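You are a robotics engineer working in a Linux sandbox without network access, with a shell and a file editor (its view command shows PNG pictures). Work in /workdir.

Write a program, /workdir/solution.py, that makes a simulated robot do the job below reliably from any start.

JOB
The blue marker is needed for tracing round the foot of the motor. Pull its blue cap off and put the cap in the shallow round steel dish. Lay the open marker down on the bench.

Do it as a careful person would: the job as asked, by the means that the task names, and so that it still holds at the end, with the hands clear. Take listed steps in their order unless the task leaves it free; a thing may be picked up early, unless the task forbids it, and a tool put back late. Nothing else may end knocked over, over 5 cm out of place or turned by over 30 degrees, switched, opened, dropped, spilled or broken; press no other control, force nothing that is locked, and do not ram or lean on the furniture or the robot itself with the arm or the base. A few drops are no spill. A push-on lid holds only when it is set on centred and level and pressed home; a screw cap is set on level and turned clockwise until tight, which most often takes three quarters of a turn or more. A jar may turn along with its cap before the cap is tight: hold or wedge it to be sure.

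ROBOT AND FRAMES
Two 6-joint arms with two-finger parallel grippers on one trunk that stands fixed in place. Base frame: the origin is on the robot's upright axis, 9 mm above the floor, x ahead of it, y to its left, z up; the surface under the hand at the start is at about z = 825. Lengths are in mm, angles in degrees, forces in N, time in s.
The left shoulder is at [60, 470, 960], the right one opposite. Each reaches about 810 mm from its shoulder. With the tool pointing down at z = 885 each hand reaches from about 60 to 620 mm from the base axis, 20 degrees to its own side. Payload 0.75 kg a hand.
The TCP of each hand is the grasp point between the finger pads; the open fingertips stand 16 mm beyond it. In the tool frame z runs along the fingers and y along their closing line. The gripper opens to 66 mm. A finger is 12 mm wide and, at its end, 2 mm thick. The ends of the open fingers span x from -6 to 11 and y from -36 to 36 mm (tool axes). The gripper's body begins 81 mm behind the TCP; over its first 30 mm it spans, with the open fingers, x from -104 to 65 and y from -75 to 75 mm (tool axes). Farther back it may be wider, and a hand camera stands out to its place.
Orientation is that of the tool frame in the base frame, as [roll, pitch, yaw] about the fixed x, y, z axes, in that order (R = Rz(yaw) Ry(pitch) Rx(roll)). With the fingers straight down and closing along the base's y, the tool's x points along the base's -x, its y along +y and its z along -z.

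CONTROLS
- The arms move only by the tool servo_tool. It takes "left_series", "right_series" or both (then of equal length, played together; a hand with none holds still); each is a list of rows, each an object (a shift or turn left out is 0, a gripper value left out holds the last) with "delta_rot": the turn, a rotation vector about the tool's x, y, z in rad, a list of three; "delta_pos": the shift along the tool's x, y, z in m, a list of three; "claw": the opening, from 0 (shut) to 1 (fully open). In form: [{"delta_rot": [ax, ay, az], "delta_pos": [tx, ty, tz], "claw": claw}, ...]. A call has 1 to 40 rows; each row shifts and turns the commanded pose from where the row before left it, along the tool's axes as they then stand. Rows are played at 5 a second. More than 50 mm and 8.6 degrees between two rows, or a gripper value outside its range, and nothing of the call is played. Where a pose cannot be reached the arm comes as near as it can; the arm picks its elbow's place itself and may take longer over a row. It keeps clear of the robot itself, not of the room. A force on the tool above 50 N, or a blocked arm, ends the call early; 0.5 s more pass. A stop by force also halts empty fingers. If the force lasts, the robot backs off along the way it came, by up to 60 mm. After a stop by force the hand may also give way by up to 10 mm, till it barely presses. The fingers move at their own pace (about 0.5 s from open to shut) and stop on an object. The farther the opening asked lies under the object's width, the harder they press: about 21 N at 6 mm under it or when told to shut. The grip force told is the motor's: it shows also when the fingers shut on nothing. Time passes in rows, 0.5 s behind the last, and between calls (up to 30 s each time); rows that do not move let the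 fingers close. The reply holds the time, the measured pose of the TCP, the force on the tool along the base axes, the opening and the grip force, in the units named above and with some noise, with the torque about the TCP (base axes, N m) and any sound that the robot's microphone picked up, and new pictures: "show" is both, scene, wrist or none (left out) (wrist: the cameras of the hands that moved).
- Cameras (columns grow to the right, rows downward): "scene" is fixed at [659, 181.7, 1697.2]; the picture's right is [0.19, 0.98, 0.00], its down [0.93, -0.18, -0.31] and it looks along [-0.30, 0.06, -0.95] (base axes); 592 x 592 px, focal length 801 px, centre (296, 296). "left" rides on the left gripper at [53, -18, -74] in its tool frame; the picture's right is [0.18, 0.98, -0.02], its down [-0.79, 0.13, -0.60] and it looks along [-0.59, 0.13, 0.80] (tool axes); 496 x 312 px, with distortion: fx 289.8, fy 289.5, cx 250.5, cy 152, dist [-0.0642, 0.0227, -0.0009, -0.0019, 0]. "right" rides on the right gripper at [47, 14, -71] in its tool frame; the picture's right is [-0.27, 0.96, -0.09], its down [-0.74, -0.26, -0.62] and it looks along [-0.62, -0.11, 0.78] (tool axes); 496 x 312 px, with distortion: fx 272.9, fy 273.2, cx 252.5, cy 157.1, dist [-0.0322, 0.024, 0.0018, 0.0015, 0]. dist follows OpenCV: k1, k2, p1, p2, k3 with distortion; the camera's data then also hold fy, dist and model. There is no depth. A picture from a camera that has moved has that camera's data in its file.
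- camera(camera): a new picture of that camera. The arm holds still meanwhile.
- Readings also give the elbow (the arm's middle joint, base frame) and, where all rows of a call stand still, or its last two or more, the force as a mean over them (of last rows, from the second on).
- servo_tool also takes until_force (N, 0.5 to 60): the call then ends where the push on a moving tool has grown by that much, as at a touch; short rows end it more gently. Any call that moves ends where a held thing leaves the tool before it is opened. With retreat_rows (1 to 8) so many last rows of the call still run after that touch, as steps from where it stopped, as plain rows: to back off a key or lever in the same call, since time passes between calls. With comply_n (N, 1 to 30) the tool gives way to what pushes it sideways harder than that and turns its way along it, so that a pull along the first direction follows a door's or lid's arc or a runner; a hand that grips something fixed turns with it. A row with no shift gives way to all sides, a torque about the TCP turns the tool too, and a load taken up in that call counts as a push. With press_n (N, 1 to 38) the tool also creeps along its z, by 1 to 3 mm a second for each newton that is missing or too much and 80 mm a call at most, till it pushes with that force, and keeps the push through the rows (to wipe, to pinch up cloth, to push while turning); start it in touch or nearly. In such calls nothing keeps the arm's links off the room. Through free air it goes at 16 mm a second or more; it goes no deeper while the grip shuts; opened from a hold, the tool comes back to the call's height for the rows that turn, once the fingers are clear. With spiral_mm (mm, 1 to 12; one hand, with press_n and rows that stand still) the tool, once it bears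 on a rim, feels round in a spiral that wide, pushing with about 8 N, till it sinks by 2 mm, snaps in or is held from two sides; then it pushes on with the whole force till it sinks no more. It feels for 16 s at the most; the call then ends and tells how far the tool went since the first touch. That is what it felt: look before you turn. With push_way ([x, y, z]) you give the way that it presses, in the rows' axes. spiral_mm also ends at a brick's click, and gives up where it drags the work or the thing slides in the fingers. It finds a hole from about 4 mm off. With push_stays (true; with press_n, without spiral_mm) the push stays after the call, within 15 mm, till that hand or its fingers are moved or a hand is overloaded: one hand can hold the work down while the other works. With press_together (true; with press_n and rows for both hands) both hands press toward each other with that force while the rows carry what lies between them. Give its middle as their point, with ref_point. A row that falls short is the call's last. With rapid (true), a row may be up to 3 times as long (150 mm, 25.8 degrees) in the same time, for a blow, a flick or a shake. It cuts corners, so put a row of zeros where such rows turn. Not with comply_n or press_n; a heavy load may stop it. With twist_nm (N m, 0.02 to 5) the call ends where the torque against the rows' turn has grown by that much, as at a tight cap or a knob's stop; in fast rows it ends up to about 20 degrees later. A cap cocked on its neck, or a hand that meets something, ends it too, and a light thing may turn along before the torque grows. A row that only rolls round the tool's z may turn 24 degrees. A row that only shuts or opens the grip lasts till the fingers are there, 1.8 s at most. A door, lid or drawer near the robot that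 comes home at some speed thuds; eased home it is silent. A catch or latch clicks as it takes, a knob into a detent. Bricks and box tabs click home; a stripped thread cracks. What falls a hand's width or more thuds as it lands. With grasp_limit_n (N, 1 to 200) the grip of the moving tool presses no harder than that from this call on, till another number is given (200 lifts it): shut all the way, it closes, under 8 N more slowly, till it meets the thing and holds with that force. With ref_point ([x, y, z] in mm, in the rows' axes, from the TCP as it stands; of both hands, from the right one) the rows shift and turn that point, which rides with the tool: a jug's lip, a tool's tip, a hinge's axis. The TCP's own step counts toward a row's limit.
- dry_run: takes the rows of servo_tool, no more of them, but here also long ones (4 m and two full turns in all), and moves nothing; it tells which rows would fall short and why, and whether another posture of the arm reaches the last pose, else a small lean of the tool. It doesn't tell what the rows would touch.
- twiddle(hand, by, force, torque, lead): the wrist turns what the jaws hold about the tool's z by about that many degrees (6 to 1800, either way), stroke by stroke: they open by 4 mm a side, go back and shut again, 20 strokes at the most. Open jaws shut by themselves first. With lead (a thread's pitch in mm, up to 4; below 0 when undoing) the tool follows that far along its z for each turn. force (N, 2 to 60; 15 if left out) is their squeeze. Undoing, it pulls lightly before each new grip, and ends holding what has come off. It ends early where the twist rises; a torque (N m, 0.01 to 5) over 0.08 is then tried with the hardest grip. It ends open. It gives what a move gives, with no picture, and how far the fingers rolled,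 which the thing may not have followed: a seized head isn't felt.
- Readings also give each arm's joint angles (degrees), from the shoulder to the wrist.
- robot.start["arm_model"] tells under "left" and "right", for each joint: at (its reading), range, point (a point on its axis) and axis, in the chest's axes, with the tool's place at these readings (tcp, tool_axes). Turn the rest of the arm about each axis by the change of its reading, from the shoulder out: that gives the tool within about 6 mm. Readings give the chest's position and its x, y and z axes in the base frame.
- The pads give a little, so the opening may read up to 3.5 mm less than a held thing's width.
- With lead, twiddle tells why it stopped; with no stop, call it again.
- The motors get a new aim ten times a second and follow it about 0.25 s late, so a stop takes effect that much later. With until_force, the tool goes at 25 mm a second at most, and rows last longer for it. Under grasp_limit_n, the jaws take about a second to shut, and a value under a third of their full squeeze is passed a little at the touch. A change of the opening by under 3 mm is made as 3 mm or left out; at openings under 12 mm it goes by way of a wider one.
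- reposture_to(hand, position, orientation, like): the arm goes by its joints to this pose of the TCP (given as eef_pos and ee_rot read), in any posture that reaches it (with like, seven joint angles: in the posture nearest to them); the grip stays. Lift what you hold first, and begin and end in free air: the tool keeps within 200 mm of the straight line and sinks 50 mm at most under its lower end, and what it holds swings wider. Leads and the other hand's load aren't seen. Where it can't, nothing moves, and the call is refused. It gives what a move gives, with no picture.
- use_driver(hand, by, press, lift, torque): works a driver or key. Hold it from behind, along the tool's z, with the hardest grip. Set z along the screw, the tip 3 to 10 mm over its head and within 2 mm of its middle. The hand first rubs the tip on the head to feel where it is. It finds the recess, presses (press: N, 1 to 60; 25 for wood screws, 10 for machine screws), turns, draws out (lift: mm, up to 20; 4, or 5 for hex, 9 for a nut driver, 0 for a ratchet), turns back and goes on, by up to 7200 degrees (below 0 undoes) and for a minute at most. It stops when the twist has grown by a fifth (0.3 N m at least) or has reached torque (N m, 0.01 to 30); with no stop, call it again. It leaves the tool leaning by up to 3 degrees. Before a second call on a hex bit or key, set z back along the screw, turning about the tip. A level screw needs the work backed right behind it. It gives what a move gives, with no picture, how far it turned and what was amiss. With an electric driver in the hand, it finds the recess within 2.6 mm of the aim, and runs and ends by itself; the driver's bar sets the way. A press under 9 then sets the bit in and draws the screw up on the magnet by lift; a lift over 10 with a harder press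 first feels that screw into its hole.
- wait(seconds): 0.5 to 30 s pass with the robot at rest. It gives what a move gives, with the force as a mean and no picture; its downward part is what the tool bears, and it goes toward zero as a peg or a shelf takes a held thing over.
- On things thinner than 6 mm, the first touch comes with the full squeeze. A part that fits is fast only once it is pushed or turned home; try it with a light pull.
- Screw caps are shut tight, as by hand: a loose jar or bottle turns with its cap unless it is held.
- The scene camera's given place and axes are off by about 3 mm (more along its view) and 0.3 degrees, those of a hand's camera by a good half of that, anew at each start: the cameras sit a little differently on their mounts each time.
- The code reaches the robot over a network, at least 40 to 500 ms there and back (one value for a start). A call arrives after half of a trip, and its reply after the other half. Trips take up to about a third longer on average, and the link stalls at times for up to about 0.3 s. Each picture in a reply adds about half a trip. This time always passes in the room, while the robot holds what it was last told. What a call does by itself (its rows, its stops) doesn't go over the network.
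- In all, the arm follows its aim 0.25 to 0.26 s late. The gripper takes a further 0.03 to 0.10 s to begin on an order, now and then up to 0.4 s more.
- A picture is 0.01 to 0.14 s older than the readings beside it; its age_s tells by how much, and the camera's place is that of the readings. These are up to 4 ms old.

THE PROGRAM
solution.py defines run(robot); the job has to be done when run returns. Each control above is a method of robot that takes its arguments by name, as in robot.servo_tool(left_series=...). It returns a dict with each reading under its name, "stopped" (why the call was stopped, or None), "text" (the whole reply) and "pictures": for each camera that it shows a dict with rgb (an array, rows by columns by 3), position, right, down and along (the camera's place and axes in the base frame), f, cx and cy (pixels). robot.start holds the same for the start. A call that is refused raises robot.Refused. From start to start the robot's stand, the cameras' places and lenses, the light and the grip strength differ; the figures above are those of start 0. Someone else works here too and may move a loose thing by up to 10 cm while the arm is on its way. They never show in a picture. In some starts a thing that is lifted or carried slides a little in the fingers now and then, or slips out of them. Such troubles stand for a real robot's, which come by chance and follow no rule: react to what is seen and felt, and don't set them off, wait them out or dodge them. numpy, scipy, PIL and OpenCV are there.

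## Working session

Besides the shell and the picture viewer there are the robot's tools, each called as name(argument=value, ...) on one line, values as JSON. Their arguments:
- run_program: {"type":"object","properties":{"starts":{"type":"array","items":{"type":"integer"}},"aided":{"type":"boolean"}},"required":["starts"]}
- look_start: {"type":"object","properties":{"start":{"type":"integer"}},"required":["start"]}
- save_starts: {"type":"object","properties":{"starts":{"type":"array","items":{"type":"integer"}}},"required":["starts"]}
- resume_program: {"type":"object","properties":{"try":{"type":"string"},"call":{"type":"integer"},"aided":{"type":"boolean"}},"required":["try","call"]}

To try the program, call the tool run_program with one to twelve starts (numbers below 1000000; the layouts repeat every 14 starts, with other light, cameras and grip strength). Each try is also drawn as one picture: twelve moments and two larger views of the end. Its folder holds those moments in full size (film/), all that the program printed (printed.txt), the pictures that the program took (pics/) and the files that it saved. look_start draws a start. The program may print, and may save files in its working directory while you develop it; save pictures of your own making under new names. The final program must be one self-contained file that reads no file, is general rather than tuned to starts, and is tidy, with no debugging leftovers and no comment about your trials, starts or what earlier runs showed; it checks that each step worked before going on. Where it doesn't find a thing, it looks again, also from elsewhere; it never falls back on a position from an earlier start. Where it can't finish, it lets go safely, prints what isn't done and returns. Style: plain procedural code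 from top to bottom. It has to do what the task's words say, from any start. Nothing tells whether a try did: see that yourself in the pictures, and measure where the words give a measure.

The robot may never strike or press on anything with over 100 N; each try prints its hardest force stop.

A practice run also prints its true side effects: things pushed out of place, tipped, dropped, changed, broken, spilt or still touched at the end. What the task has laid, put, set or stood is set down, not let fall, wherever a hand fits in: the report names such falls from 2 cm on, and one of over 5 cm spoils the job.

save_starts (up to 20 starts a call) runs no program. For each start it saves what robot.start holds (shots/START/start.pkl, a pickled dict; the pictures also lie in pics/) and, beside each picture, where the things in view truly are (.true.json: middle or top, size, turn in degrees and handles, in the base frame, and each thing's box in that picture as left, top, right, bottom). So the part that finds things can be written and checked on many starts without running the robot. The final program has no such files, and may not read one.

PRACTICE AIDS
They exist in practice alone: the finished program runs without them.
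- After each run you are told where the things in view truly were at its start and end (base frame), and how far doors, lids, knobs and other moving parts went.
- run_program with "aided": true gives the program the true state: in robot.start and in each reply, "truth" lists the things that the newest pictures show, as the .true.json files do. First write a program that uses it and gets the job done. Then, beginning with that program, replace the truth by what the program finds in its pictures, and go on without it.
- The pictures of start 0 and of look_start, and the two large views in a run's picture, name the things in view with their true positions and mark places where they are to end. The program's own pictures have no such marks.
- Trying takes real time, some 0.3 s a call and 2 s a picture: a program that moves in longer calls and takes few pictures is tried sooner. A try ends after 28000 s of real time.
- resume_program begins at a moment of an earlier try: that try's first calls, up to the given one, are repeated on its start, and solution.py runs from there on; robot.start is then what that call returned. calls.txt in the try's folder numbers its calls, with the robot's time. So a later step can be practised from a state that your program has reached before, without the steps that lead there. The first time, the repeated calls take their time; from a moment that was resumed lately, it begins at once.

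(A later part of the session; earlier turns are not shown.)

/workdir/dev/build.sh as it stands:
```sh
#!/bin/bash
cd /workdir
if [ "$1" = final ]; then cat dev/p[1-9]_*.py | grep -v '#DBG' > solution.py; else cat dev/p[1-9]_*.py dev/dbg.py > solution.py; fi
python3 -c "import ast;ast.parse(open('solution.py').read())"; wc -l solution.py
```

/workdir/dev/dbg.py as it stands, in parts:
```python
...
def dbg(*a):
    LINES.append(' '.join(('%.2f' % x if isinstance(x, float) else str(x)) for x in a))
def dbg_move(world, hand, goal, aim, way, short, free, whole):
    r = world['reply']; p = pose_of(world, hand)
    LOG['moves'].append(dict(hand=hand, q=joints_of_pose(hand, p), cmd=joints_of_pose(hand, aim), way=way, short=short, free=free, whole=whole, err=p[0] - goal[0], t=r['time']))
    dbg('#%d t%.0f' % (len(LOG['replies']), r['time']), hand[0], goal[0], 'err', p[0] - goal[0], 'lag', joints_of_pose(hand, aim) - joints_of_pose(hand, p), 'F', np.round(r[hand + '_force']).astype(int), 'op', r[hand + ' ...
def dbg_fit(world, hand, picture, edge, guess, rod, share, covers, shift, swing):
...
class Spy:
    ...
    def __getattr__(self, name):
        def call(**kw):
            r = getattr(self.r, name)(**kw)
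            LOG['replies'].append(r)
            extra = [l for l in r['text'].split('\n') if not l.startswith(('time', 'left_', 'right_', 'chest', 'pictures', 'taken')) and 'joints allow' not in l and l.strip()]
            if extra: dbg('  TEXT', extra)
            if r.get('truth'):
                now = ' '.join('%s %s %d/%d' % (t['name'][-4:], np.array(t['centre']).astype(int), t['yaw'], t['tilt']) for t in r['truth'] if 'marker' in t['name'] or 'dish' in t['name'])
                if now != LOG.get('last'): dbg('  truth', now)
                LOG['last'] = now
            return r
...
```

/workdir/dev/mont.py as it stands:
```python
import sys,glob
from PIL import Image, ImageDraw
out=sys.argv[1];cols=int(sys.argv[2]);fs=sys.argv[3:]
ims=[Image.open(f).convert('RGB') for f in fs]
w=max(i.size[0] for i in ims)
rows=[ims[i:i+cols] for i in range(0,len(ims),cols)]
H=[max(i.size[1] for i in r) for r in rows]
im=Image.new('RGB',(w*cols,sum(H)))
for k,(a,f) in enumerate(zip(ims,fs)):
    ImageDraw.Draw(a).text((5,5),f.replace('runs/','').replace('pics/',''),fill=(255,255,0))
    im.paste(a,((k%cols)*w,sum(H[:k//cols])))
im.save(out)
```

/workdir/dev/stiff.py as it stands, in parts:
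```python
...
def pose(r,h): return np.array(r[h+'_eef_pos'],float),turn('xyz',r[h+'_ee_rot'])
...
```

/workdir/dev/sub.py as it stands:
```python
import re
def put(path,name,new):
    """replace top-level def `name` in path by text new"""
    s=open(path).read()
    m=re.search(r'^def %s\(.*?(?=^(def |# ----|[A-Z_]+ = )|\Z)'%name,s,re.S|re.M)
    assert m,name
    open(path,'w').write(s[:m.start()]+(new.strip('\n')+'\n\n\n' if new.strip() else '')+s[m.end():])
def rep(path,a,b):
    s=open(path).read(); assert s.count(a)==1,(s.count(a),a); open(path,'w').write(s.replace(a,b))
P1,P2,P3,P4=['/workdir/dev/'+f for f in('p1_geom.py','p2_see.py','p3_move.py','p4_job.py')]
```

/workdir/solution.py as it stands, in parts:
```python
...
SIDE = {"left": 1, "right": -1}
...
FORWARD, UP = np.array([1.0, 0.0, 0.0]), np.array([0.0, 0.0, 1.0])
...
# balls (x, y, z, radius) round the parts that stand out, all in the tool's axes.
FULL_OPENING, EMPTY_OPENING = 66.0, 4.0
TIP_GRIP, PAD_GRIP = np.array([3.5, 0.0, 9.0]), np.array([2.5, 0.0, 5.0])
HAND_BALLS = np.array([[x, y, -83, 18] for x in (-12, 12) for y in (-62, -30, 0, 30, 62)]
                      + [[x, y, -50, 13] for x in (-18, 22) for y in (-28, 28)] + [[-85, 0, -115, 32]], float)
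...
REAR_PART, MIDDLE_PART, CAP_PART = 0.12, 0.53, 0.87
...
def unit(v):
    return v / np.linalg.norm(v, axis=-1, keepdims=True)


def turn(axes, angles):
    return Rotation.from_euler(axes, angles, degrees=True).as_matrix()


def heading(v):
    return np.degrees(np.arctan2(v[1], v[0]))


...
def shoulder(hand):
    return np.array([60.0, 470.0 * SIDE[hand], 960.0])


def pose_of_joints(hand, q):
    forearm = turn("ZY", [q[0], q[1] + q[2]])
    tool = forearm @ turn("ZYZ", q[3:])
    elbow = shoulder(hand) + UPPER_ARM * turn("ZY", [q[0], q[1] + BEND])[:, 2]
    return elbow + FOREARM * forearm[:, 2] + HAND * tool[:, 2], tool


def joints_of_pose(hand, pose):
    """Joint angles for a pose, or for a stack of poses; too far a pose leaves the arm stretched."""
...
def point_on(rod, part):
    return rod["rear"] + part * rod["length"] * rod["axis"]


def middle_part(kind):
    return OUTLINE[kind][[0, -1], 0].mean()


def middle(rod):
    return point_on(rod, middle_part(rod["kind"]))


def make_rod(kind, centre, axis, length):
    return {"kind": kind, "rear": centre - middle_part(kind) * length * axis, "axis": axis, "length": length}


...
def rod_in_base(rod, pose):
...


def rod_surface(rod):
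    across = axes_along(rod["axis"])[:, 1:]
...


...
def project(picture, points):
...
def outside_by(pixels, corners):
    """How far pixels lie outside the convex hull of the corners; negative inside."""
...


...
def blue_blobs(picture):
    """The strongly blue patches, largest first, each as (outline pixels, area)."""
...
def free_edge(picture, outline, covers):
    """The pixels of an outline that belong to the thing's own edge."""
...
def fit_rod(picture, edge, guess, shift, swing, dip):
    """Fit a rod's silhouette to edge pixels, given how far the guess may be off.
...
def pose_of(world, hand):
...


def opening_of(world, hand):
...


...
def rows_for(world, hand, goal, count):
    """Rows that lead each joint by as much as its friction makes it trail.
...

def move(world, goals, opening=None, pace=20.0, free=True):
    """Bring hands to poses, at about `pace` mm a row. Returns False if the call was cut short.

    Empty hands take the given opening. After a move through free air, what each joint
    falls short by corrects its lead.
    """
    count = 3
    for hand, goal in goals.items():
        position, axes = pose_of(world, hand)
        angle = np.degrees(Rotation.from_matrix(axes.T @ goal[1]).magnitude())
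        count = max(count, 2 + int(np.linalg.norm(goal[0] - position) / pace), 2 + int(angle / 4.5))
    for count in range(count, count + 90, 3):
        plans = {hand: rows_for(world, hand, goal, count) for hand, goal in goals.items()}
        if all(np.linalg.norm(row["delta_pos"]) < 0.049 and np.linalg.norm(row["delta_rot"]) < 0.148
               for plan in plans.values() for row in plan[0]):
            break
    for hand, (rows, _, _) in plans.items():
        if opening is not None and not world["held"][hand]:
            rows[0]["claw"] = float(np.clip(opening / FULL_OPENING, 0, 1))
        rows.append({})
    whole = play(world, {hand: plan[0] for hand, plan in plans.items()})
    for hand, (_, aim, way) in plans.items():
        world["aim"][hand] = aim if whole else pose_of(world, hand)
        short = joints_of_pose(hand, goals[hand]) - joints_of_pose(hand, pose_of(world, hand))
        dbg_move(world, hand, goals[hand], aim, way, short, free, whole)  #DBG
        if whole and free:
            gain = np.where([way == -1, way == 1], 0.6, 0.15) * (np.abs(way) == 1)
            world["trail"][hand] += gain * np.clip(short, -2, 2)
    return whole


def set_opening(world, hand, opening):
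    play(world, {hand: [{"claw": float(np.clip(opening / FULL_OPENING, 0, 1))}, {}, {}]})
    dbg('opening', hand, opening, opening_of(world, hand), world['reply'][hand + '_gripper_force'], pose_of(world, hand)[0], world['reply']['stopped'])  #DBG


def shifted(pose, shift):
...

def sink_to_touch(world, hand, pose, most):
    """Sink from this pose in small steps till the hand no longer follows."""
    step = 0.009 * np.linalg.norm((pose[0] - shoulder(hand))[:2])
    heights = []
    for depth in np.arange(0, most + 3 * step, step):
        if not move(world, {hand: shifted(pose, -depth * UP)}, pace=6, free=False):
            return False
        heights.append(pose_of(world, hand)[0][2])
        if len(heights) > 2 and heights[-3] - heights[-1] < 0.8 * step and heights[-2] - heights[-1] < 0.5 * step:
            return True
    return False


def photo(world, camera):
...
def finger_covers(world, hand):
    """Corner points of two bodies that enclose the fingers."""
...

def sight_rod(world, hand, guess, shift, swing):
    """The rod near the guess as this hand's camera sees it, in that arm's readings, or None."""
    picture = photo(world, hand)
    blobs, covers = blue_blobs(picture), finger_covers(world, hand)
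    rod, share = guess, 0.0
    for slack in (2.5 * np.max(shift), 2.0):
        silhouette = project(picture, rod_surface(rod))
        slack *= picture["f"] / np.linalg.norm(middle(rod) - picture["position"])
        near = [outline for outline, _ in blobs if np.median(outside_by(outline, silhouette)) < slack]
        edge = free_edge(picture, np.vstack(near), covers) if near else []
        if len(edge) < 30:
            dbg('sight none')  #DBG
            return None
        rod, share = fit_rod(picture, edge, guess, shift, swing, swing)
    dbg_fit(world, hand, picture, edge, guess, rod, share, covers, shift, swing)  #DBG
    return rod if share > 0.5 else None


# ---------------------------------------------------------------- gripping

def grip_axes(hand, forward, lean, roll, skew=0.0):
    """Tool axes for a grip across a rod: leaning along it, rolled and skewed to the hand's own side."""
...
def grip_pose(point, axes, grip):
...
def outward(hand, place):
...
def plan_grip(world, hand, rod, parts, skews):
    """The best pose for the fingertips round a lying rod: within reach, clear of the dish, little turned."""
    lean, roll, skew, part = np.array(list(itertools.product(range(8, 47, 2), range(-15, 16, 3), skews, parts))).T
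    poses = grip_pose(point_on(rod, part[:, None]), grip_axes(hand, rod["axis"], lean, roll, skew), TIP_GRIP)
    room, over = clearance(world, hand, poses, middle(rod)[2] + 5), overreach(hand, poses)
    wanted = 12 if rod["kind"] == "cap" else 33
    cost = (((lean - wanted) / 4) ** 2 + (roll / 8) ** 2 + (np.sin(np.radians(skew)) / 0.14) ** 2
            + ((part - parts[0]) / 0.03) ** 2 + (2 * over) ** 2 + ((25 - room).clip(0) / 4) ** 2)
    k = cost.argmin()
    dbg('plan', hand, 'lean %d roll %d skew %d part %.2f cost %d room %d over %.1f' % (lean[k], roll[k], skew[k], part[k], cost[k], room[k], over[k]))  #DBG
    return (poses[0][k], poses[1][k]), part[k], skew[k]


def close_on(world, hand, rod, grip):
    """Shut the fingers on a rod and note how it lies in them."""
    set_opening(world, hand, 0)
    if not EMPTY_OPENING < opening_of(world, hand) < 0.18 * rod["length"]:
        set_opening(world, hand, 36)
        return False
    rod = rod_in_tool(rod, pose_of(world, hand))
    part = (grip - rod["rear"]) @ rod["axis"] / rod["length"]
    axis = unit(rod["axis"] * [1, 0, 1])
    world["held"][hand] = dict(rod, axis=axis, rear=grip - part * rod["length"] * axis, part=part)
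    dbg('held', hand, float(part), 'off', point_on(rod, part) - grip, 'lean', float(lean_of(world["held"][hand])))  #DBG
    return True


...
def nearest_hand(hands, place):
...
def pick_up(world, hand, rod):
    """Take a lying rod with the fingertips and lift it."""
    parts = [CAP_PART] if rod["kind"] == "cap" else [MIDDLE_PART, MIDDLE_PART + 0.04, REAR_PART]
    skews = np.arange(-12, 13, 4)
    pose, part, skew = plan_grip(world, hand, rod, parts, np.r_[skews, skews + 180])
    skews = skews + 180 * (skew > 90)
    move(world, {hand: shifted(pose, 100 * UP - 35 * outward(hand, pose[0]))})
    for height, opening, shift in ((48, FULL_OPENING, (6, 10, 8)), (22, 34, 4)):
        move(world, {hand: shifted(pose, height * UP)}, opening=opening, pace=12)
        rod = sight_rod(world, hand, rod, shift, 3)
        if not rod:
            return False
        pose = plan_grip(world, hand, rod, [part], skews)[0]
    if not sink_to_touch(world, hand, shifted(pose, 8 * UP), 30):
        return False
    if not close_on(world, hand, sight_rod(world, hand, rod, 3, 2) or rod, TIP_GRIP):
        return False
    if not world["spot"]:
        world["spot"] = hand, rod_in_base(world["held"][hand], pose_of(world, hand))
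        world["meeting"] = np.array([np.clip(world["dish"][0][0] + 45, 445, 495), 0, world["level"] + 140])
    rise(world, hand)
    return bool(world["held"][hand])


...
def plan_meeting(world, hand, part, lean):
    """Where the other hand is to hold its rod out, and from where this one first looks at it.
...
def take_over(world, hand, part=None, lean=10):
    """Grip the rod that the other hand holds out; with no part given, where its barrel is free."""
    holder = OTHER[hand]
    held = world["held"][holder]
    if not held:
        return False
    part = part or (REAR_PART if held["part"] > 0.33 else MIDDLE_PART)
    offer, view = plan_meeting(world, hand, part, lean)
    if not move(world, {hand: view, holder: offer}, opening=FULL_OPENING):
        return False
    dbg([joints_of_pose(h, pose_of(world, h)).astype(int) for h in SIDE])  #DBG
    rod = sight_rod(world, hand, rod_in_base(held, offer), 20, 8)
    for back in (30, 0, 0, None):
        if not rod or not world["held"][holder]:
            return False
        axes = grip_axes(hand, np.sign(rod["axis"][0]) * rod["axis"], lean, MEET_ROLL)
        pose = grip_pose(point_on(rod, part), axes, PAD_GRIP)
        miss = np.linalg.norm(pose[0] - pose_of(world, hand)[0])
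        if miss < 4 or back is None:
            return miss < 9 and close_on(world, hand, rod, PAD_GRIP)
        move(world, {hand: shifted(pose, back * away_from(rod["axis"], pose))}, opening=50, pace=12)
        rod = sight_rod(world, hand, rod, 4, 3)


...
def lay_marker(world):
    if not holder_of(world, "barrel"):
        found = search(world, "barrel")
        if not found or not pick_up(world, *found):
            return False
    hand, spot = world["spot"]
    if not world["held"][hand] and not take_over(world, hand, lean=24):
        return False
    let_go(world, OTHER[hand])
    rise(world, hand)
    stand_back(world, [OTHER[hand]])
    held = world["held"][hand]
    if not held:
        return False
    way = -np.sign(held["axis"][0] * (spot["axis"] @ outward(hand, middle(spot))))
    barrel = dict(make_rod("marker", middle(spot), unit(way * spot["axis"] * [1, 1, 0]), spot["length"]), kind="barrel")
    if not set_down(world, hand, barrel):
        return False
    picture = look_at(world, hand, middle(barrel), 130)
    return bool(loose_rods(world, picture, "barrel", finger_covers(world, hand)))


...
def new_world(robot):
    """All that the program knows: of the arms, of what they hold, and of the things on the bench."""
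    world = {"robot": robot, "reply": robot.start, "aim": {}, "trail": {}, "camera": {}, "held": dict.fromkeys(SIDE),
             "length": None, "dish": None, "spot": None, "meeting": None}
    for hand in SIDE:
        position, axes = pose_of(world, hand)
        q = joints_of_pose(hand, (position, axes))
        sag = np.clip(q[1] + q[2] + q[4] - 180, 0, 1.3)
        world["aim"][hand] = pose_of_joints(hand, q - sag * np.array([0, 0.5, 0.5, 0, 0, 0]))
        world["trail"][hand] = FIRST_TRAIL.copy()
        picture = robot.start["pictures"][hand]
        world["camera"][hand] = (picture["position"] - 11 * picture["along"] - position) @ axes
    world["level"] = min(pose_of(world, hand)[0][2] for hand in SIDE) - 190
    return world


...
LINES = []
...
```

View /workdir/view/a.png

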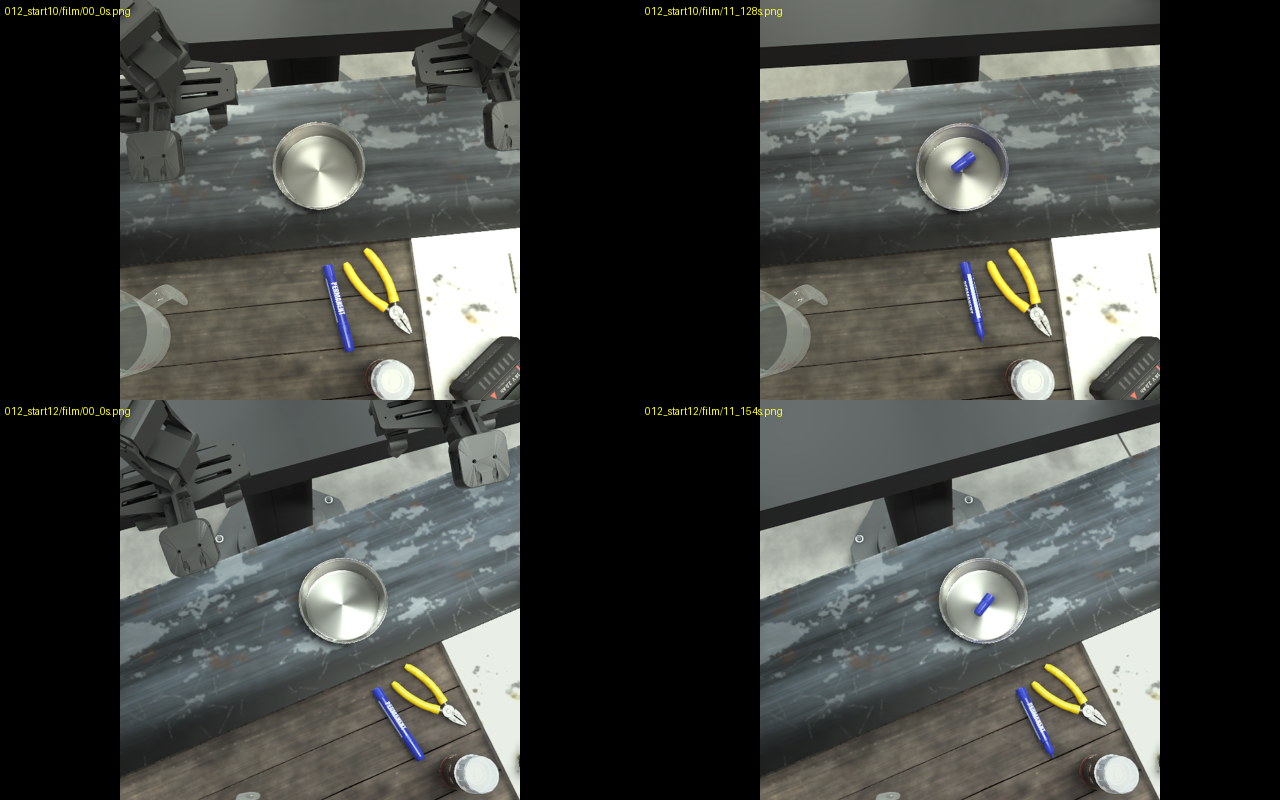

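```bash
cd /workdir && ls shots/12 shots/12/pics; python3 -c "
import json
for t in json.load(open('shots/12/pics/000_scene.true.json'))[:30] if isinstance(json.load(open('shots/12/pics/000_scene.true.json')),list) else json.load(open('shots/12/pics/000_scene.true.json')).items(): print(t)
" | cut -c1-260; grep -v 'stops so far' runs/012_start12/dbg.txt | cut -c1-190 | sed -n 12,45p
```

```text
shots/12:
pics
start.pkl

shots/12/pics:
000_left.json
000_left.png
000_left.true.json
000_right.json
000_right.png
000_right.true.json
000_scene.json
000_scene.png
000_scene.true.json
('time_s', 0.0)
('things', [{'name': 'blue marker', 'centre': [616.0, 41.0, 790.0], 'size': [16.0, 16.0, 114.0], 'yaw': 105.0, 'tilt': 90, 'foot_top_z': [779.0, 801.0], 'box': [373, 424, 431, 504]}, {'name': 'steel parts dish', 'centre': [423.0, 15.0, 819.0], 'size': [136.0, 
#5 t10 l [550.3 107.1 917.4] err [ 0.8 -1.  -1.4] lag [ 0.   0.4 -1.3  0.2  0.2  0.1] F [-21  15  -1] op 65.90 
  loose marker [([631.0, 41.0, 787.0], 124, [1.0, 0.92])]
two views 124.35 9.17
  fit#6 l marker [631.1  40.5 786.7] moved [0. 0. 0.] head 17.3 dip 2.1 share 1.00 tool [-65.9  -4.8 151.9] [-58.  81.  12.]
  dish [427.    9.  838.7] 68.50 0.23
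plan left lean 42 roll 15 skew 12 part 0.53 cost 58 room 3 over 2.2
#7 t15 l [602.7  64.4 895.5] err [ 1.5 -0.1  0. ] lag [-0.2  0.1 -0.6  0.5  0.  -0.4] F [-17  18   2] op 65.90 
#8 t18 l [630.7  43.5 843.5] err [-1.3  0.4 -2.3] lag [ 0.1  0.2 -1.2 -0.2  0.5  0.5] F [-23  21   3] op 65.90 
  fit#9 l marker [631.3  48.3 816.7] moved [ 0.2  7.9 30. ] head 29.1 dip 1.7 share 0.87 tool [14.1 10.2 17.9] [-75.  39.  54.]
plan left lean 46 roll 15 skew 12 part 0.53 cost 700 room 0 over 12.7
#10 t20 l [629.8  51.  847.2] err [-0.2  1.2 -0.7] lag [-0.2  0.5 -1.8  0.1  0.7  0.4] F [-20  24   4] op 33.80 
  fit#11 l marker [627.5  37.2 799.5] moved [ -3.8 -11.2 -17.2] head 16.2 dip -8.5 share 1.00 tool [40.6 -1.4 28.1] [-56.   3.  83.]
plan left lean 46 roll 15 skew 12 part 0.53 cost 179 room 7 over 6.0
#12 t23 l [628.   40.5 815.9] err [-0.1 -1.   1.9] lag [ 0.1  0.5 -1.3  0.1 -0.1  0.1] F [-23  22   4] op 33.80 
#13 t25 l [628.   40.5 809.5] err [-1.   1.1 -2.6] lag [ 0.1  0.6 -1.1 -0.1  0.4 -0.2] F [-16  14   8] op 33.80 
#14 t26 l [628.   40.5 803. ] err [ 1.1 -2.2  4.5] lag [ 0.1  0.6 -1.4 -0.1  0.4  0.3] F [ 7 -6  6] op 34.20 
#15 t28 l [628.   40.5 796.6] err [ 1.4 -2.5 10.8] lag [ 0.2  0.6 -1.2 -0.   0.3  0.2] F [ 1 -2  6] op 33.80 
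  fit#16 l marker [627.9  39.7 795.2] moved [ 0.4  2.6 -4.3] head 16.0 dip -5.2 share 1.00 tool [7.9 5.4 7.9] [-75.  19.  63.]
  truth rker [617  36 790] 100/90  cap [664  44 790] 100/90 dish [423  15 819] -82/0
opening left 0 14.40 33.00 [629.6  38.3 807.3] None
held left 0.53 off [2.1 5.7 0.8] lean 40.02
  truth rker [610  42 830] 99/90  cap [658  50 829] 99/90 dish [423  15 819] -82/0
#18 t32 l [624.8  41.9 851.7] err [-1.7  2.1 -5.2] lag [ 0.  -2.8 -0.5 -0.1  0.2  0.4] F [ 18 -17  -8] op 14.40 
  truth rker [579  66 895] 100/90  cap [627  74 895] 100/90 dish [423  15 819] -82/0
#19 t34 l [591.2  68.1 911.7] err [ 0.9 -0.  -0. ] lag [-0.2 -2.7 -0.1  0.1 -0.   0.2] F [ 22 -19  -3] op 14.40 
  truth rker [485  -8 932] 82/89  cap [533 -14 932] 82/89 dish [423  15 819] -82/0
#20 t40 r [402.7 -64.2 961.1] err [0.1 1.5 3.1] lag [ 0.3  0.5 -0.8  0.6  0.2 -0.6] F [ -9 -10   4] op 65.90 
#20 t40 l [495.4   3.6 930.4] err [ 0.2 -0.5  0.3] lag [-0.  -2.3  0.  -1.3 -0.1  1.2] F [ 13 -13  -8] op 14.40 
[array([ -41,   33,   93, -135,   24,   70]), array([ 41,  14, 115, 119,  27, -47])]
  fit#21 r marker [475.1   9.1 921.7] moved [-18.4  13.7  -5. ] head -4.6 dip 2.0 share 0.99 tool [-38.8  -4.6 103.2] [-96.   8.  27.]
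#22 t42 r [426.5 -19.4 934.5] err [-0.9  1.2 -1. ] lag [-0.   0.3 -0.8  0.1  0.6 -0.2] F [-11  -9   4] op 50.00 
  fit#23 r marker [475.9   6.8 922. ] moved [ 0.8 -2.3  0.3] head -4.5 dip 1.9 share 0.99 tool [-41.5  -0.1  39.5] [-98.  -0.  17.]
#24 t45 r [430.    5.5 922.7] err [-1.  -0.3 -1.1] lag [ 0.2  0.4 -1.   0.3 -0.1 -0.3] F [-10 -11   4] op 50.00 
  fit#25 r marker [476.9   6.3 923.2] moved [ 1.  -0.5  1.3] head -4.2 dip 1.9 share 0.98 tool [-46.2   2.1  12.6] [-98.   0.  18.]
```

```bash
cd /workdir && python3 dev/mont.py view/a.png 2 runs/012_start12/fit006.png runs/012_start12/fit009.png runs/012_start12/fit011.png runs/012_start12/fit016.png; cat dev/refit.py
```

```text
import pickle,sys
sys.path.insert(0,'/workdir')
from solution import *
L=pickle.load(open(sys.argv[1]+'/log.pkl','rb'))
for f in L['fits']:
    p=f['picture'];sil=project(p,rod_surface(f['rod']))
    near=[b for b,_ in blue_blobs(p) if np.median(outside_by(b,sil))<5]
    if not near: continue
    e=free_edge(p,np.vstack(near),f['covers'])
    r,s=fit_rod(p,e,f['rod'],20,5,3);f['rod0']=f['rod'];f['rod']=r
    t=[t for t in L['replies'][f['n']-1].get('truth',[]) if t['name']=='blue marker']
    d=np.linalg.norm(point_on(r,.465)-p['position']);dt=np.linalg.norm(np.array(t[0]['centre'])-p['position']) if t else 0
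    print(f['n'],f['hand'][0],middle(f['rod0']),middle(r),'head %.1f dip %.1f'%(heading(r['axis']),np.degrees(r['axis'][2])),round(s,2),'dist %.0f true %.0f'%(d,dt))
pickle.dump(L,open('/tmp/log.pkl','wb'))
```

View /workdir/view/a.png

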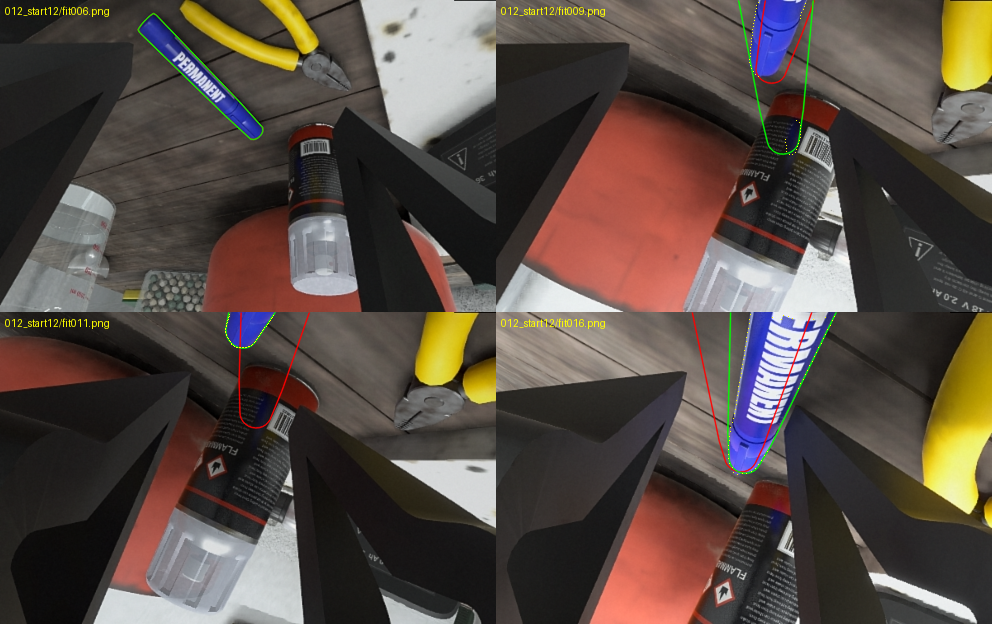

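```bash
cd /workdir && cat > dev/track.py <<'E'
import pickle,sys,numpy as np
L=pickle.load(open(sys.argv[1]+'/log.pkl','rb'));last=None
for n,r in enumerate([L['start']]+L['replies']):
    for t in r.get('truth') or []:
        if sys.argv[2] in t['name']:
            s=(tuple(t['centre']),t['yaw'])
            if s!=last: print(n,round(r['time'],1),s,'open',r['left_opening'],r['right_opening'])
            last=s
E
for s in 012_start13 011_start6 012_start10 012_start12 011_start1 010_start4; do echo $s; python3 dev/track.py runs/$s pliers; done
```

```text
012_start13
0 0.0 ((582.0, 124.0, 803.0), -145.0) open 66.0 66.0
011_start6
0 0.0 ((616.0, 210.0, 901.0), -147.0) open 66.0 66.0
012_start10
0 0.0 ((579.0, 97.0, 798.0), -149.0) open 65.9 65.9
012_start12
0 0.0 ((598.0, 109.0, 789.0), -145.0) open 65.9 65.9
011_start1
0 0.0 ((552.0, 88.0, 799.0), -153.0) open 66.0 66.0
010_start4
0 0.0 ((737.0, 446.0, 899.0), -148.0) open 66.0 66.0Traceback (most recent call last):
  File "/workdir/dev/track.py", line 6, in <module>
    s=(tuple(t['centre']),t['yaw'])
                          ~^^^^^^^
KeyError: 'yaw'
Traceback (most recent call last):
  File "/workdir/dev/track.py", line 6, in <module>
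    s=(tuple(t['centre']),t['yaw'])
                          ~^^^^^^^
KeyError: 'yaw'
Traceback (most recent call last):
  File "/workdir/dev/track.py", line 6, in <module>
    s=(tuple(t['centre']),t['yaw'])
                          ~^^^^^^^
KeyError: 'yaw'
Traceback (most recent call last):
  File "/workdir/dev/track.py", line 6, in <module>
    s=(tuple(t['centre']),t['yaw'])
                          ~^^^^^^^
KeyError: 'yaw'
Traceback (most recent call last):
  File "/workdir/dev/track.py", line 6, in <module>
    s=(tuple(t['centre']),t['yaw'])
                          ~^^^^^^^
KeyError: 'yaw'
Traceback (most recent call last):
  File "/workdir/dev/track.py", line 6, in <module>
    s=(tuple(t['centre']),t['yaw'])
                          ~^^^^^^^
KeyError: 'yaw'
```

```bash
cd /workdir && sed -i "s/if sys.argv\[2\] in t\['name'\]:/if sys.argv[2] in t['name'] and 'yaw' in t:/" dev/track.py; for s in 012_start13 011_start6 012_start10 012_start12 011_start1 010_start4; do echo $s; python3 dev/track.py runs/$s pliers; done
```

```text
012_start13
0 0.0 ((582.0, 124.0, 803.0), -145.0) open 66.0 66.0
16 27.2 ((582.0, 124.0, 803.0), -146.0) open 23.9 66.0
35 62.0 ((582.0, 141.0, 803.0), -178.0) open 13.5 66.0
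011_start6
0 0.0 ((616.0, 210.0, 901.0), -147.0) open 66.0 66.0
16 23.9 ((619.0, 216.0, 901.0), -153.0) open 15.4 66.0
012_start10
0 0.0 ((579.0, 97.0, 798.0), -149.0) open 65.9 65.9
16 23.6 ((581.0, 100.0, 798.0), -153.0) open 13.8 65.9
012_start12
0 0.0 ((598.0, 109.0, 789.0), -145.0) open 65.9 65.9
011_start1
0 0.0 ((552.0, 88.0, 799.0), -153.0) open 66.0 66.0
010_start4
0 0.0 ((737.0, 446.0, 899.0), -148.0) open 66.0 66.0
```

```bash
cd /workdir && cat > dev/t_plan.py <<'E'
import sys,json,pickle,os;sys.path.insert(0,'/workdir')
import solution as S
from solution import *
def truth(s):
    T={t['name']:t for t in json.load(open('shots/%d/pics/000_scene.true.json'%s))['things']}
    return T
starts=sorted(map(int,os.listdir('shots')),key=lambda s:(s%14,s))
for s in starts:
    T=truth(s)
    if 'blue marker' not in T or 'steel parts dish' not in T: print(s,'hidden');continue
    class R: start=pickle.load(open('shots/%d/start.pkl'%s,'rb'))
    w=new_world(R);m=T['blue marker'];d=T['steel parts dish']
    L=m['size'][2]/.92;ax=turn('z',m['yaw']-90)[:,0]
    c=np.array(m['centre'])+.04*L*ax
    hand=nearest_hand(SIDE,c)
    rod=make_rod('marker',c+8*outward(hand,c),ax,L)
    w['dish']=(np.r_[d['centre'][:2],c[2]+52],d['size'][0]/2)
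    out=[]
    for sk in ([0],[0,4],[0,4,8],[0,4,8,12]):
        S.LINES.clear();plan_grip(w,hand,rod,[.53],sk);out.append(' '.join(S.LINES[0].split()[3::2][:3]+S.LINES[0].split()[11::2]))
    if int(out[0].split()[3])>8: print('%3d %2d'%(s,s%14),hand[0],c.astype(int),int(m['yaw']-90),' | '.join('%-22s'%o for o in out))
E
python3 dev/t_plan.py; echo "(lean roll skew cost room over)"
```

```text
  1  1 l [565  17 800] 7 28 15 0 9 16 0.0       | 34 9 4 7 15 0.2        | 32 9 8 5 17 0.0        | 32 9 8 5 17 0.0       
 15  1 l [565  17 800] 7 28 15 0 9 16 0.0       | 34 9 4 7 15 0.2        | 32 9 8 5 17 0.0        | 32 9 8 5 17 0.0       
  2  2 r [624 -38 790] 16 40 12 0 22 8 0.4       | 42 6 4 19 10 0.3       | 42 3 8 18 11 0.4       | 42 3 12 18 11 0.0     
 16  2 r [624 -38 790] 16 40 12 0 22 8 0.4       | 42 6 4 19 10 0.3       | 42 3 8 17 11 0.4       | 42 0 12 16 13 0.4     
  4  4 l [759 369 900] 12 40 12 0 21 8 0.1       | 42 6 4 19 10 0.0       | 42 6 4 19 10 0.0       | 42 6 4 19 10 0.0      
 18  4 l [759 369 900] 12 44 3 0 21 10 0.0       | 44 0 4 19 11 0.0       | 42 3 8 16 11 0.0       | 42 0 12 15 13 0.0     
 32  4 l [759 369 900] 12 40 12 0 21 8 0.1       | 42 6 4 19 10 0.0       | 42 3 8 17 11 0.0       | 42 3 8 17 11 0.0      
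 46  4 l [759 369 900] 12 44 3 0 21 10 0.0       | 44 0 4 19 11 0.0       | 42 3 8 16 11 0.0       | 42 0 12 15 13 0.0     
 60  4 l [759 369 900] 12 44 3 0 21 10 0.0       | 42 6 4 19 10 0.0       | 42 3 8 16 11 0.0       | 42 0 12 15 13 0.0     
  5  5 r [628 -43 791] 5 40 15 0 31 6 1.1       | 40 15 4 27 6 0.2       | 40 12 8 24 8 0.7       | 42 6 12 23 10 0.8     
 19  5 r [628 -43 791] 5 40 15 0 31 6 1.1       | 40 15 4 27 6 0.2       | 40 12 8 24 8 0.7       | 42 6 12 23 10 0.8     
  7  7 r [611 -34 803] 14 38 9 0 12 12 0.0       | 38 6 4 9 13 0.0        | 38 3 8 8 15 0.0        | 38 0 12 7 17 0.1      
 21  7 r [611 -34 803] 14 38 9 0 12 12 0.0       | 38 6 4 9 13 0.0        | 38 3 8 8 15 0.0        | 38 0 12 7 17 0.1      
  8  8 r [604  -5 801] 8 42 15 0 39 5 1.2       | 42 15 4 33 5 0.1       | 40 15 8 29 6 0.6       | 42 9 12 27 8 0.8      
 22  8 r [604  -4 801] 8 44 15 0 41 3 0.6       | 42 15 4 33 5 0.3       | 42 12 8 30 6 0.7       | 42 12 12 29 6 0.0     
  9  9 r [ 757 -391  896] 10 40 0 0 9 15 0.0        | 40 0 0 9 15 0.0        | 40 0 0 9 15 0.0        | 40 0 0 9 15 0.0       
 10 10 l [597  26 799] 11 44 15 0 64 3 2.5       | 40 15 4 28 6 0.5       | 36 15 8 18 10 0.1      | 34 15 12 16 12 0.0    
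 24 10 l [597  26 799] 11 44 15 0 64 3 2.5       | 40 15 4 28 6 0.5       | 36 15 8 18 10 0.1      | 34 15 12 16 12 0.0    
 12 12 l [620  42 790] 15 46 15 0 2055 1 22.4    | 46 15 4 317 1 8.2      | 44 15 8 67 3 2.6       | 42 15 12 38 5 0.9     
 26 12 l [620  42 790] 15 46 15 0 2055 1 22.4    | 46 15 4 317 1 8.2      | 44 15 8 67 3 2.6       | 42 15 12 38 5 0.9     
 13 13 l [604  55 804] 15 34 15 0 16 12 0.7      | 32 15 4 11 13 0.0      | 34 12 8 10 13 0.0      | 32 12 12 10 15 0.0    
 27 13 l [604  55 804] 15 34 15 0 16 12 0.7      | 32 15 4 11 13 0.0      | 34 12 8 10 13 0.0      | 32 12 12 10 15 0.0    
(lean roll skew cost room over)
```

```bash
cd /workdir && for d in runs/01[012]_start*; do echo $d $(grep '^\[array' $d/dbg.txt | tail -1 | tr -s ' ') $(grep '^plan' $d/dbg.txt | tail -1 | cut -d' ' -f2-6) $(grep '^held' $d/dbg.txt | tail -1 | sed 's/.*lean/held/') $(sed -n '/STEP laying/,$p' $d/dbg.txt | sed -n '/^plan/,$p' | grep -o 'truth rker [^/]*/[0-9]*' | tail -5 | sed 's/truth rker//' | tr -s ' '); done | cut -c6-260
```

```text
010_start2 [array([ -41.9, 29.3, 96.9, -109.8, 27.6, 39.5]), array([ 39.3, 38.3, 83.4, 103.2, 29.3, -38. ])] right lean 38 roll 12 held 25.56 [618 -49 799] 117/81 [621 -46 800] 118/80 [621 -45 799] 118/81 [615 -33 790] 115/90 [615 -36 790] 114/90
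010_start4 [array([-37.1, 32.2, 67.2, -59.9, 31.1, -14. ]), array([40.1, 22.5, 83.5, 69.9, 29.3, 3.9])] left lean 42 roll 3 held 22.42 [749 369 906] 98/84 [750 369 906] 98/84 [751 368 906] 98/84 [752 361 900] 94/90 [752 361 900] 94/90
010_start8 [array([ -44.7, 29.1, 96.1, -119.4, 18.6, 36.6]), array([ 47.7, 24.1, 110.2, 150.9, 28. , -84.3])] right lean 44 roll 12 held 12.49 [599 -9 815] 110/92 [600 -8 811] 110/91 [600 -9 804] 110/91 [601 -8 801] 110/91 [602 -7 801] 110/90
011_start0 [array([ -41, 13, 118, -122, 28, 56]), array([ 43, 25, 100, 106, 30, -37])] left lean 32 roll 0 held 24.21 [584 342 829] 98/85 [584 341 826] 98/85 [585 341 826] 98/85 [584 340 815] 93/90 [584 340 815] 93/90
011_start1 [array([ -41, 12, 118, -122, 28, 56]), array([ 43, 26, 100, 107, 30, -38])] left lean 32 roll 6 held 23.36 [549 13 812] 92/83 [549 13 808] 93/83 [550 12 808] 93/82 [550 11 800] 90/90 [550 11 800] 90/90
011_start3 [array([-36, 9, 100, -80, 29, 11]), array([39, 23, 83, 72, 33, 0])] left lean 32 roll 0 held 24.25 [674 276 937] 109/83 [674 276 929] 108/83 [674 276 928] 108/83 [676 274 920] 107/90 [676 274 920] 107/90
011_start5 right lean 30 roll -3 held 40.84
011_start6 [array([-41, 3, 109, -87, 24, 18]), array([42, 18, 93, 78, 29, -6])] left lean 34 roll 3 held 22.29 [627 133 915] 96/84 [627 133 911] 96/84 [627 133 911] 96/83 [627 138 902] 91/90 [627 138 902] 91/90
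011_start7 [array([ -41, 27, 98, -104, 30, 35]), array([ 40, 14, 116, 120, 29, -55])] right lean 36 roll 3 held 24.93 [600 -32 810] 115/83 [602 -30 810] 116/83 [604 -29 810] 116/83 [603 -29 803] 112/90 [603 -29 803] 112/90
012_start10 [array([ -39, 14, 117, -115, 33, 54]), array([ 44, 26, 102, 116, 25, -44])] left lean 36 roll 9 held 24.13 [587 29 808] 96/82 [588 28 808] 96/82 [590 17 799] -83/90 [589 20 799] -81/90 [589 20 799] -81/90
012_start11 [array([-41, 2, 107, -82, 24, 12]), array([42, 16, 92, 75, 30, -2])] left lean 32 roll 0 held 22.52 [628 179 919] 104/84 [629 178 919] 103/83 [630 176 912] 99/90 [628 177 911] 101/90 [628 177 911] 101/90
012_start12 [array([ -36, 18, 112, -112, 35, 52]), array([ 42, 29, 97, 111, 27, -40])] left lean 44 roll 15 held 24.92 [617 41 803] 108/77 [618 40 800] 104/80 [618 39 800] 104/80 [619 40 790] 98/90 [619 40 790] 98/90
012_start13 [array([ -38, 14, 115, -112, 33, 50]), array([ 43, 26, 100, 113, 25, -41])] left lean 34 roll 3 held 24.52 [595 61 826] 85/85 [593 64 815] 85/85 [595 62 813] 85/85 [595 62 812] 85/84 [595 62 804] 82/90
012_start5 [array([ -42, 30, 97, -112, 27, 41]), array([ 36, 19, 112, 112, 35, -52])] right lean 40 roll 6 held 25.44 [613 -47 805] 113/76 [615 -47 806] 113/76 [617 -45 805] 114/76 [618 -46 792] 105/90 [618 -46 792] 105/90
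012_start9 [array([-39, 24, 85, -76, 31, 5]), array([ 36, 10, 102, 85, 28, -17])] right lean 40 roll 0 held 24.88 [ 749 -385 909] 105/78 [ 749 -384 906] 104/81 [ 749 -384 903] 103/83 [ 750 -385 895] 100/90 [ 750 -385 895] 100/90
```

```bash
cd /workdir && cat > dev/plan4.py <<'E'
import sys;sys.path.insert(0,'/workdir')
from solution import *
for meet in ([445,0,935],[495,0,930],[470,0,1040],[495,0,1060]):
  for lean in (24,32,38,44):
    hl=10;L=130
    ax=np.array([-np.cos(np.radians(hl)),0,np.sin(np.radians(hl))])
    w={'meeting':np.array(meet,float),'held':{'left':None,'right':dict(kind='barrel',axis=ax,rear=PAD_GRIP-.12*L*ax,length=L,part=.12)}}
    offer,view=plan_meeting(w,'left',.46,lean)
    rod=rod_in_base(w['held']['right'],offer)
    grip=grip_pose(point_on(rod,.46),grip_axes('left',rod['axis'],lean,66),PAD_GRIP)
    print(meet,lean,round(heading(rod['axis'])),*[joints_of_pose(h,p).astype(int)[2:] for h,p in (('right',offer),('left',view),('left',grip))])
E
python3 dev/plan4.py
```

```text
[445, 0, 935] 24 -8 [101 114  27 -42] [ 116 -115   33   53] [  92 -106   31   42]
[445, 0, 935] 32 -8 [101 114  27 -42] [ 120 -141   28   75] [  97 -127   25   61]
[445, 0, 935] 38 -8 [ 95 106  28 -35] [ 116 -156   27   88] [  93 -139   21   71]
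[445, 0, 935] 44 24 [ 80  77  61 -25] [100  99  51 160] [ 94 108  41 159]
[495, 0, 930] 24 -8 [ 91 102  29 -32] [ 107 -106   36   46] [ 80 -95  33  31]
[495, 0, 930] 32 -8 [ 91 102  29 -32] [ 111 -129   29   65] [  86 -113   25   48]
[495, 0, 930] 38 -8 [ 91 102  29 -32] [ 113 -152   27   84] [  89 -133   21   66]
[495, 0, 930] 44 -8 [ 84  95  30 -25] [ 109 -167   27   97] [  84 -147   18   79]
[470, 0, 1040] 24 -4 [87 75 32 -2] [105 -84  26  15] [ 82 -76  27   6]
[470, 0, 1040] 32 -8 [89 75 27 -1] [108 -96  20  28] [ 85 -83  21  14]
[470, 0, 1040] 38 -8 [82 71 30  2] [ 105 -112   14   42] [ 81 -85  15  16]
[470, 0, 1040] 44 -8 [82 71 30  2] [ 106 -162   10   90] [  83 -109    8   39]
[495, 0, 1060] 24 -4 [79 67 36  5] [ 98 -75  29   6] [ 73 -66  31  -3]
[495, 0, 1060] 32 -8 [81 67 31  8] [101 -83  22  14] [ 77 -71  24   1]
[495, 0, 1060] 38 -8 [73 64 34 11] [ 98 -91  15  22] [ 72 -68  19   0]
[495, 0, 1060] 44 24 [35 64 77  7] [  83   82   42 -168] [  72   78   32 -160]
```

```bash
cd /workdir/dev && cp -r /workdir/dev /workdir/dev_bak1 && python3 - <<'E'
from sub import *
put(P3,'play','''
def play(world, series, **options):
    """Play rows for one hand or both, and note what the hands no longer hold. False if cut short."""
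    for first in range(0, max(map(len, series.values())), 40):
        reply = world["reply"] = world["robot"].servo_tool(
            **{hand + "_series": rows[first:first + 40] for hand, rows in series.items()}, **options)
        for hand in SIDE:
            if opening_of(world, hand) < EMPTY_OPENING:
                if world["held"][hand]: dbg('LOST', hand, world["held"][hand]["kind"])  #DBG
                world["held"][hand] = None
        if reply["stopped"] or "out of reach" in reply["text"]:
            for hand in series:
                world["aim"][hand], world["aim_guessed"][hand] = pose_of(world, hand), True
            return False
    return True
''')
put(P3,'move','''
def move(world, goals, opening=None, pace=20.0, free=True):
    """Bring hands to poses, at about `pace` mm a row. Returns False if the call was cut short.

    Empty hands take the given opening. After a move through free air, what each joint
    falls short by corrects its lead, or the commanded pose if a stop has left that unknown.
    """
    count = 3
    for hand, goal in goals.items():
        position, axes = pose_of(world, hand)
        angle = np.degrees(Rotation.from_matrix(axes.T @ goal[1]).magnitude())
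        count = max(count, 2 + int(np.linalg.norm(goal[0] - position) / pace), 2 + int(angle / 4.5))
    for count in range(count, count + 90, 3):
        plans = {hand: rows_for(world, hand, goal, count) for hand, goal in goals.items()}
        if all(np.linalg.norm(row["delta_pos"]) < 0.049 and np.linalg.norm(row["delta_rot"]) < 0.148
               for plan in plans.values() for row in plan[0]):
            break
    for hand, (rows, _, _) in plans.items():
        if opening is not None and not world["held"][hand]:
            rows[0]["claw"] = float(np.clip(opening / FULL_OPENING, 0, 1))
        rows.append({})
    if not play(world, {hand: plan[0] for hand, plan in plans.items()}):
        for hand in plans: dbg_move(world, hand, goals[hand], world["aim"][hand], 0, 0, free, False)  #DBG
        return False
    for hand, (_, aim, way) in plans.items():
        short = joints_of_pose(hand, goals[hand]) - joints_of_pose(hand, pose_of(world, hand))
        dbg_move(world, hand, goals[hand], aim, way, short, free, True)  #DBG
        if free and world["aim_guessed"][hand]:
            aim = pose_of_joints(hand, joints_of_pose(hand, aim) - np.clip(short, -4, 4))
            world["aim_guessed"][hand] = False
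        elif free:
            gain = np.where([way == -1, way == 1], 0.6, 0.15) * (np.abs(way) == 1)
            world["trail"][hand] += gain * np.clip(short, -2, 2)
        world["aim"][hand] = aim
    return True
''')
put(P3,'set_opening','''
def set_opening(world, hand, opening, **options):
    play(world, {hand: [{"claw": float(np.clip(opening / FULL_OPENING, 0, 1))}, {}, {}]}, **options)
    dbg('opening t%.1f' % world['reply']['time'], hand, opening, opening_of(world, hand), world['reply'][hand + '_gripper_force'], pose_of(world, hand)[0], np.round(world['reply'][hand + '_force']), world['reply']['stopped'])  #DBG
''')
put(P3,'sink_to_touch','''
def sink_to_touch(world, hand, pose, most):
    """Sink from this pose in small steps till the hand no longer follows, then ease off."""
    step = 0.009 * np.linalg.norm((pose[0] - shoulder(hand))[:2])
    heights = []
    for depth in np.arange(0, most + 3 * step, step):
        if not move(world, {hand: shifted(pose, -depth * UP)}, pace=6, free=False):
            return False
        heights.append(pose_of(world, hand)[0][2])
        if len(heights) > 2 and heights[-3] - heights[-1] < 0.8 * step and heights[-2] - heights[-1] < 0.5 * step:
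            return move(world, {hand: shifted(pose_of(world, hand), -2 * UP)}, free=False)
    return False
''')
put(P3,'sight_rod','''
def sight_rod(world, hand, guess, shift, swing):
    """The rod near the guess as this hand's camera sees it, in that arm's readings, or None.

    The largest blue patch is fitted first, so that reflections beside the rod stay out.
    """
    picture = photo(world, hand)
    blobs, covers = blue_blobs(picture), finger_covers(world, hand)
    rod, share = guess, 0.0
    for slack, most in ((2.5 * np.max(shift), 1), (2.0, len(blobs))):
        silhouette = project(picture, rod_surface(rod))
        slack *= picture["f"] / np.linalg.norm(middle(rod) - picture["position"])
        near = [outline for outline, _ in blobs if np.median(outside_by(outline, silhouette)) < slack]
        edge = free_edge(picture, np.vstack(near[:most]), covers) if near else []
        if len(edge) < 30:
            dbg('sight none')  #DBG
            return None
        rod, share = fit_rod(picture, edge, guess, shift, swing, swing)
    dbg_fit(world, hand, picture, edge, guess, rod, share, covers, shift, swing)  #DBG
    return rod if share > 0.5 else None
''')
rep(P4,'''    set_opening(world, hand, 0)
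    if not EMPTY''','''    for limit in (GENTLE_GRIP, FULL_GRIP):
        set_opening(world, hand, 0, grasp_limit_n=limit)
    if not EMPTY''')
rep(P4,'"""Shut the fingers on a rod and note how it lies in them."""','"""Shut the fingers on a rod, slowly at first so that it knocks nothing, and note how it lies in them."""')
rep(P1,'FULL_OPENING, EMPTY_OPENING = 66.0, 4.0\n','FULL_OPENING, EMPTY_OPENING = 66.0, 4.0\nGENTLE_GRIP, FULL_GRIP = 6, 200\n')
rep(P4,'(np.sin(np.radians(skew)) / 0.14) ** 2','(np.sin(np.radians(skew)) / 0.07) ** 2')
rep(P4,'''        move(world, {hand: shifted(pose, height * UP)}, opening=opening, pace=12)''','''        move(world, {hand: shifted(pose, height * UP - back * outward(hand, pose[0]))}, opening=opening, pace=12)''')
rep(P4,'for height, opening, shift in ((48, FULL_OPENING, (6, 10, 8)), (22, 34, 4)):','for height, back, opening, shift in ((48, 15, FULL_OPENING, (6, 10, 8)), (22, 0, 34, 4)):')
rep(P4,'''        world["spot"] = hand, rod_in_base(world["held"][hand], pose_of(world, hand))
''','''        rod = rod_in_base(world["held"][hand], pose_of(world, hand))
        world["spot"] = hand, point_on(rod, MIDDLE_PART), unit(rod["axis"] * [1, 1, 0])
''')
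rep(P4,'else MIDDLE_PART)\n','else middle_part("barrel"))\n')
rep(P4,'''    hand, spot = world["spot"]
    if not world["held"][hand] and not take_over(world, hand, lean=24):''','''    hand, place, axis = world["spot"]
    if not world["held"][hand] and not take_over(world, hand, lean=30):''')
rep(P4,'''    way = -np.sign(held["axis"][0] * (spot["axis"] @ outward(hand, middle(spot))))
    barrel = dict(make_rod("marker", middle(spot), unit(way * spot["axis"] * [1, 1, 0]), spot["length"]), kind="barrel")
''','''    way = -np.sign(held["axis"][0] * (axis @ outward(hand, place)))
    barrel = make_rod("barrel", place, way * axis, world["length"])
''')
rep(P4,'''"aim": {}, "trail": {}, "camera": {}, "held": dict.fromkeys(SIDE),
             "length"''','''"aim": {}, "aim_guessed": dict.fromkeys(SIDE, False),
             "trail": {}, "camera": {}, "held": dict.fromkeys(SIDE),
             "length"''')
rep('/workdir/dev/dbg.py',"'taken'))","'taken', 'stops so far'))")
E
cd .. && bash dev/build.sh && cat > dev/t_sight.py <<'E'
"""re-run sight_rod on logged fits; print those that differ"""
import pickle,sys
sys.path.insert(0,'/workdir')
import solution as S
from solution import *
S.dbg_fit=lambda *a:None
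from multiprocessing import Pool
def one(d):
    L=pickle.load(open(d+'/log.pkl','rb'));out=[]
    for f in L['fits']:
        if np.max(f['shift'])==0: continue
        S.photo=lambda w,h:f['picture'];S.finger_covers=lambda w,h:f['covers']
        r=S.sight_rod(None,f['hand'],f['guess'],f['shift'],f['swing'])
        if r is None: out.append((d,f['n'],None));continue
        dd=middle(r)-middle(f['rod']);da=np.degrees(np.linalg.norm(r['axis']-f['rod']['axis']))
        if np.linalg.norm(dd)>1.5 or da>1: out.append((d,f['n'],r['kind'],dd,round(da,1)))
    return out
for o in Pool(4).map(one,sys.argv[1:]):
    for l in o: print(*l)
E
nproc; python3 dev/t_sight.py runs/01[12]_start*
```

```text
946 solution.py
2
runs/011_start0 58 barrel [-18.1 -27.  -16.7] 40.1
runs/011_start1 24 marker [-0.4  9.4 -7.3] 13.5
runs/011_start1 57 barrel [-14.8 -26.8 -14.2] 38.8
runs/011_start3 22 marker [-11.7  14.7  -8.3] 18.0
runs/011_start3 24 marker [-0.9 10.  -9.1] 12.7
runs/011_start3 54 barrel [-18.4 -29.5 -25. ] 43.2
runs/011_start6 22 marker [-0.4 -0.7 -3.2] 3.5
runs/011_start6 24 marker [ 0.7  9.2 -6.6] 11.2
runs/011_start6 56 barrel [ 46.9 -13.7  -9.6] 12.1
runs/011_start7 58 barrel [-15.6  29.  -15.3] 41.1
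runs/012_start10 56 barrel [-18.4 -24.1 -24.3] 44.3
runs/012_start11 20 marker [ -1.5  21.7 -10.9] 24.0
runs/012_start11 22 marker [ -0.3  14.5 -10.7] 18.0
runs/012_start11 24 marker [-0.   9.2 -8.2] 11.9
runs/012_start11 26 marker [ 0.1  9.4 -7.8] 11.8
runs/012_start11 31 marker [3.7 3.7 1.7] 6.4
runs/012_start11 59 barrel [-18.8 -38.2 -26.6] 49.3
runs/012_start12 9 marker [ -4.5 -10.8 -27.7] 13.8
runs/012_start13 41 marker [0.9 4.3 1.7] 4.9
runs/012_start13 43 marker [-0.1  7.9 -7.6] 12.1
runs/012_start13 75 barrel [10.  -3.  -2.3] 4.8
runs/012_start5 56 barrel [-71.2 -10.2   5.1] 20.5
runs/012_start5 60 barrel [-3.  10.7 -6.9] 2.0
runs/012_start9 30 marker [10.5  2.4 -2.3] 3.4
runs/012_start9 56 barrel [-16.2  30.8 -16.8] 39.2
```

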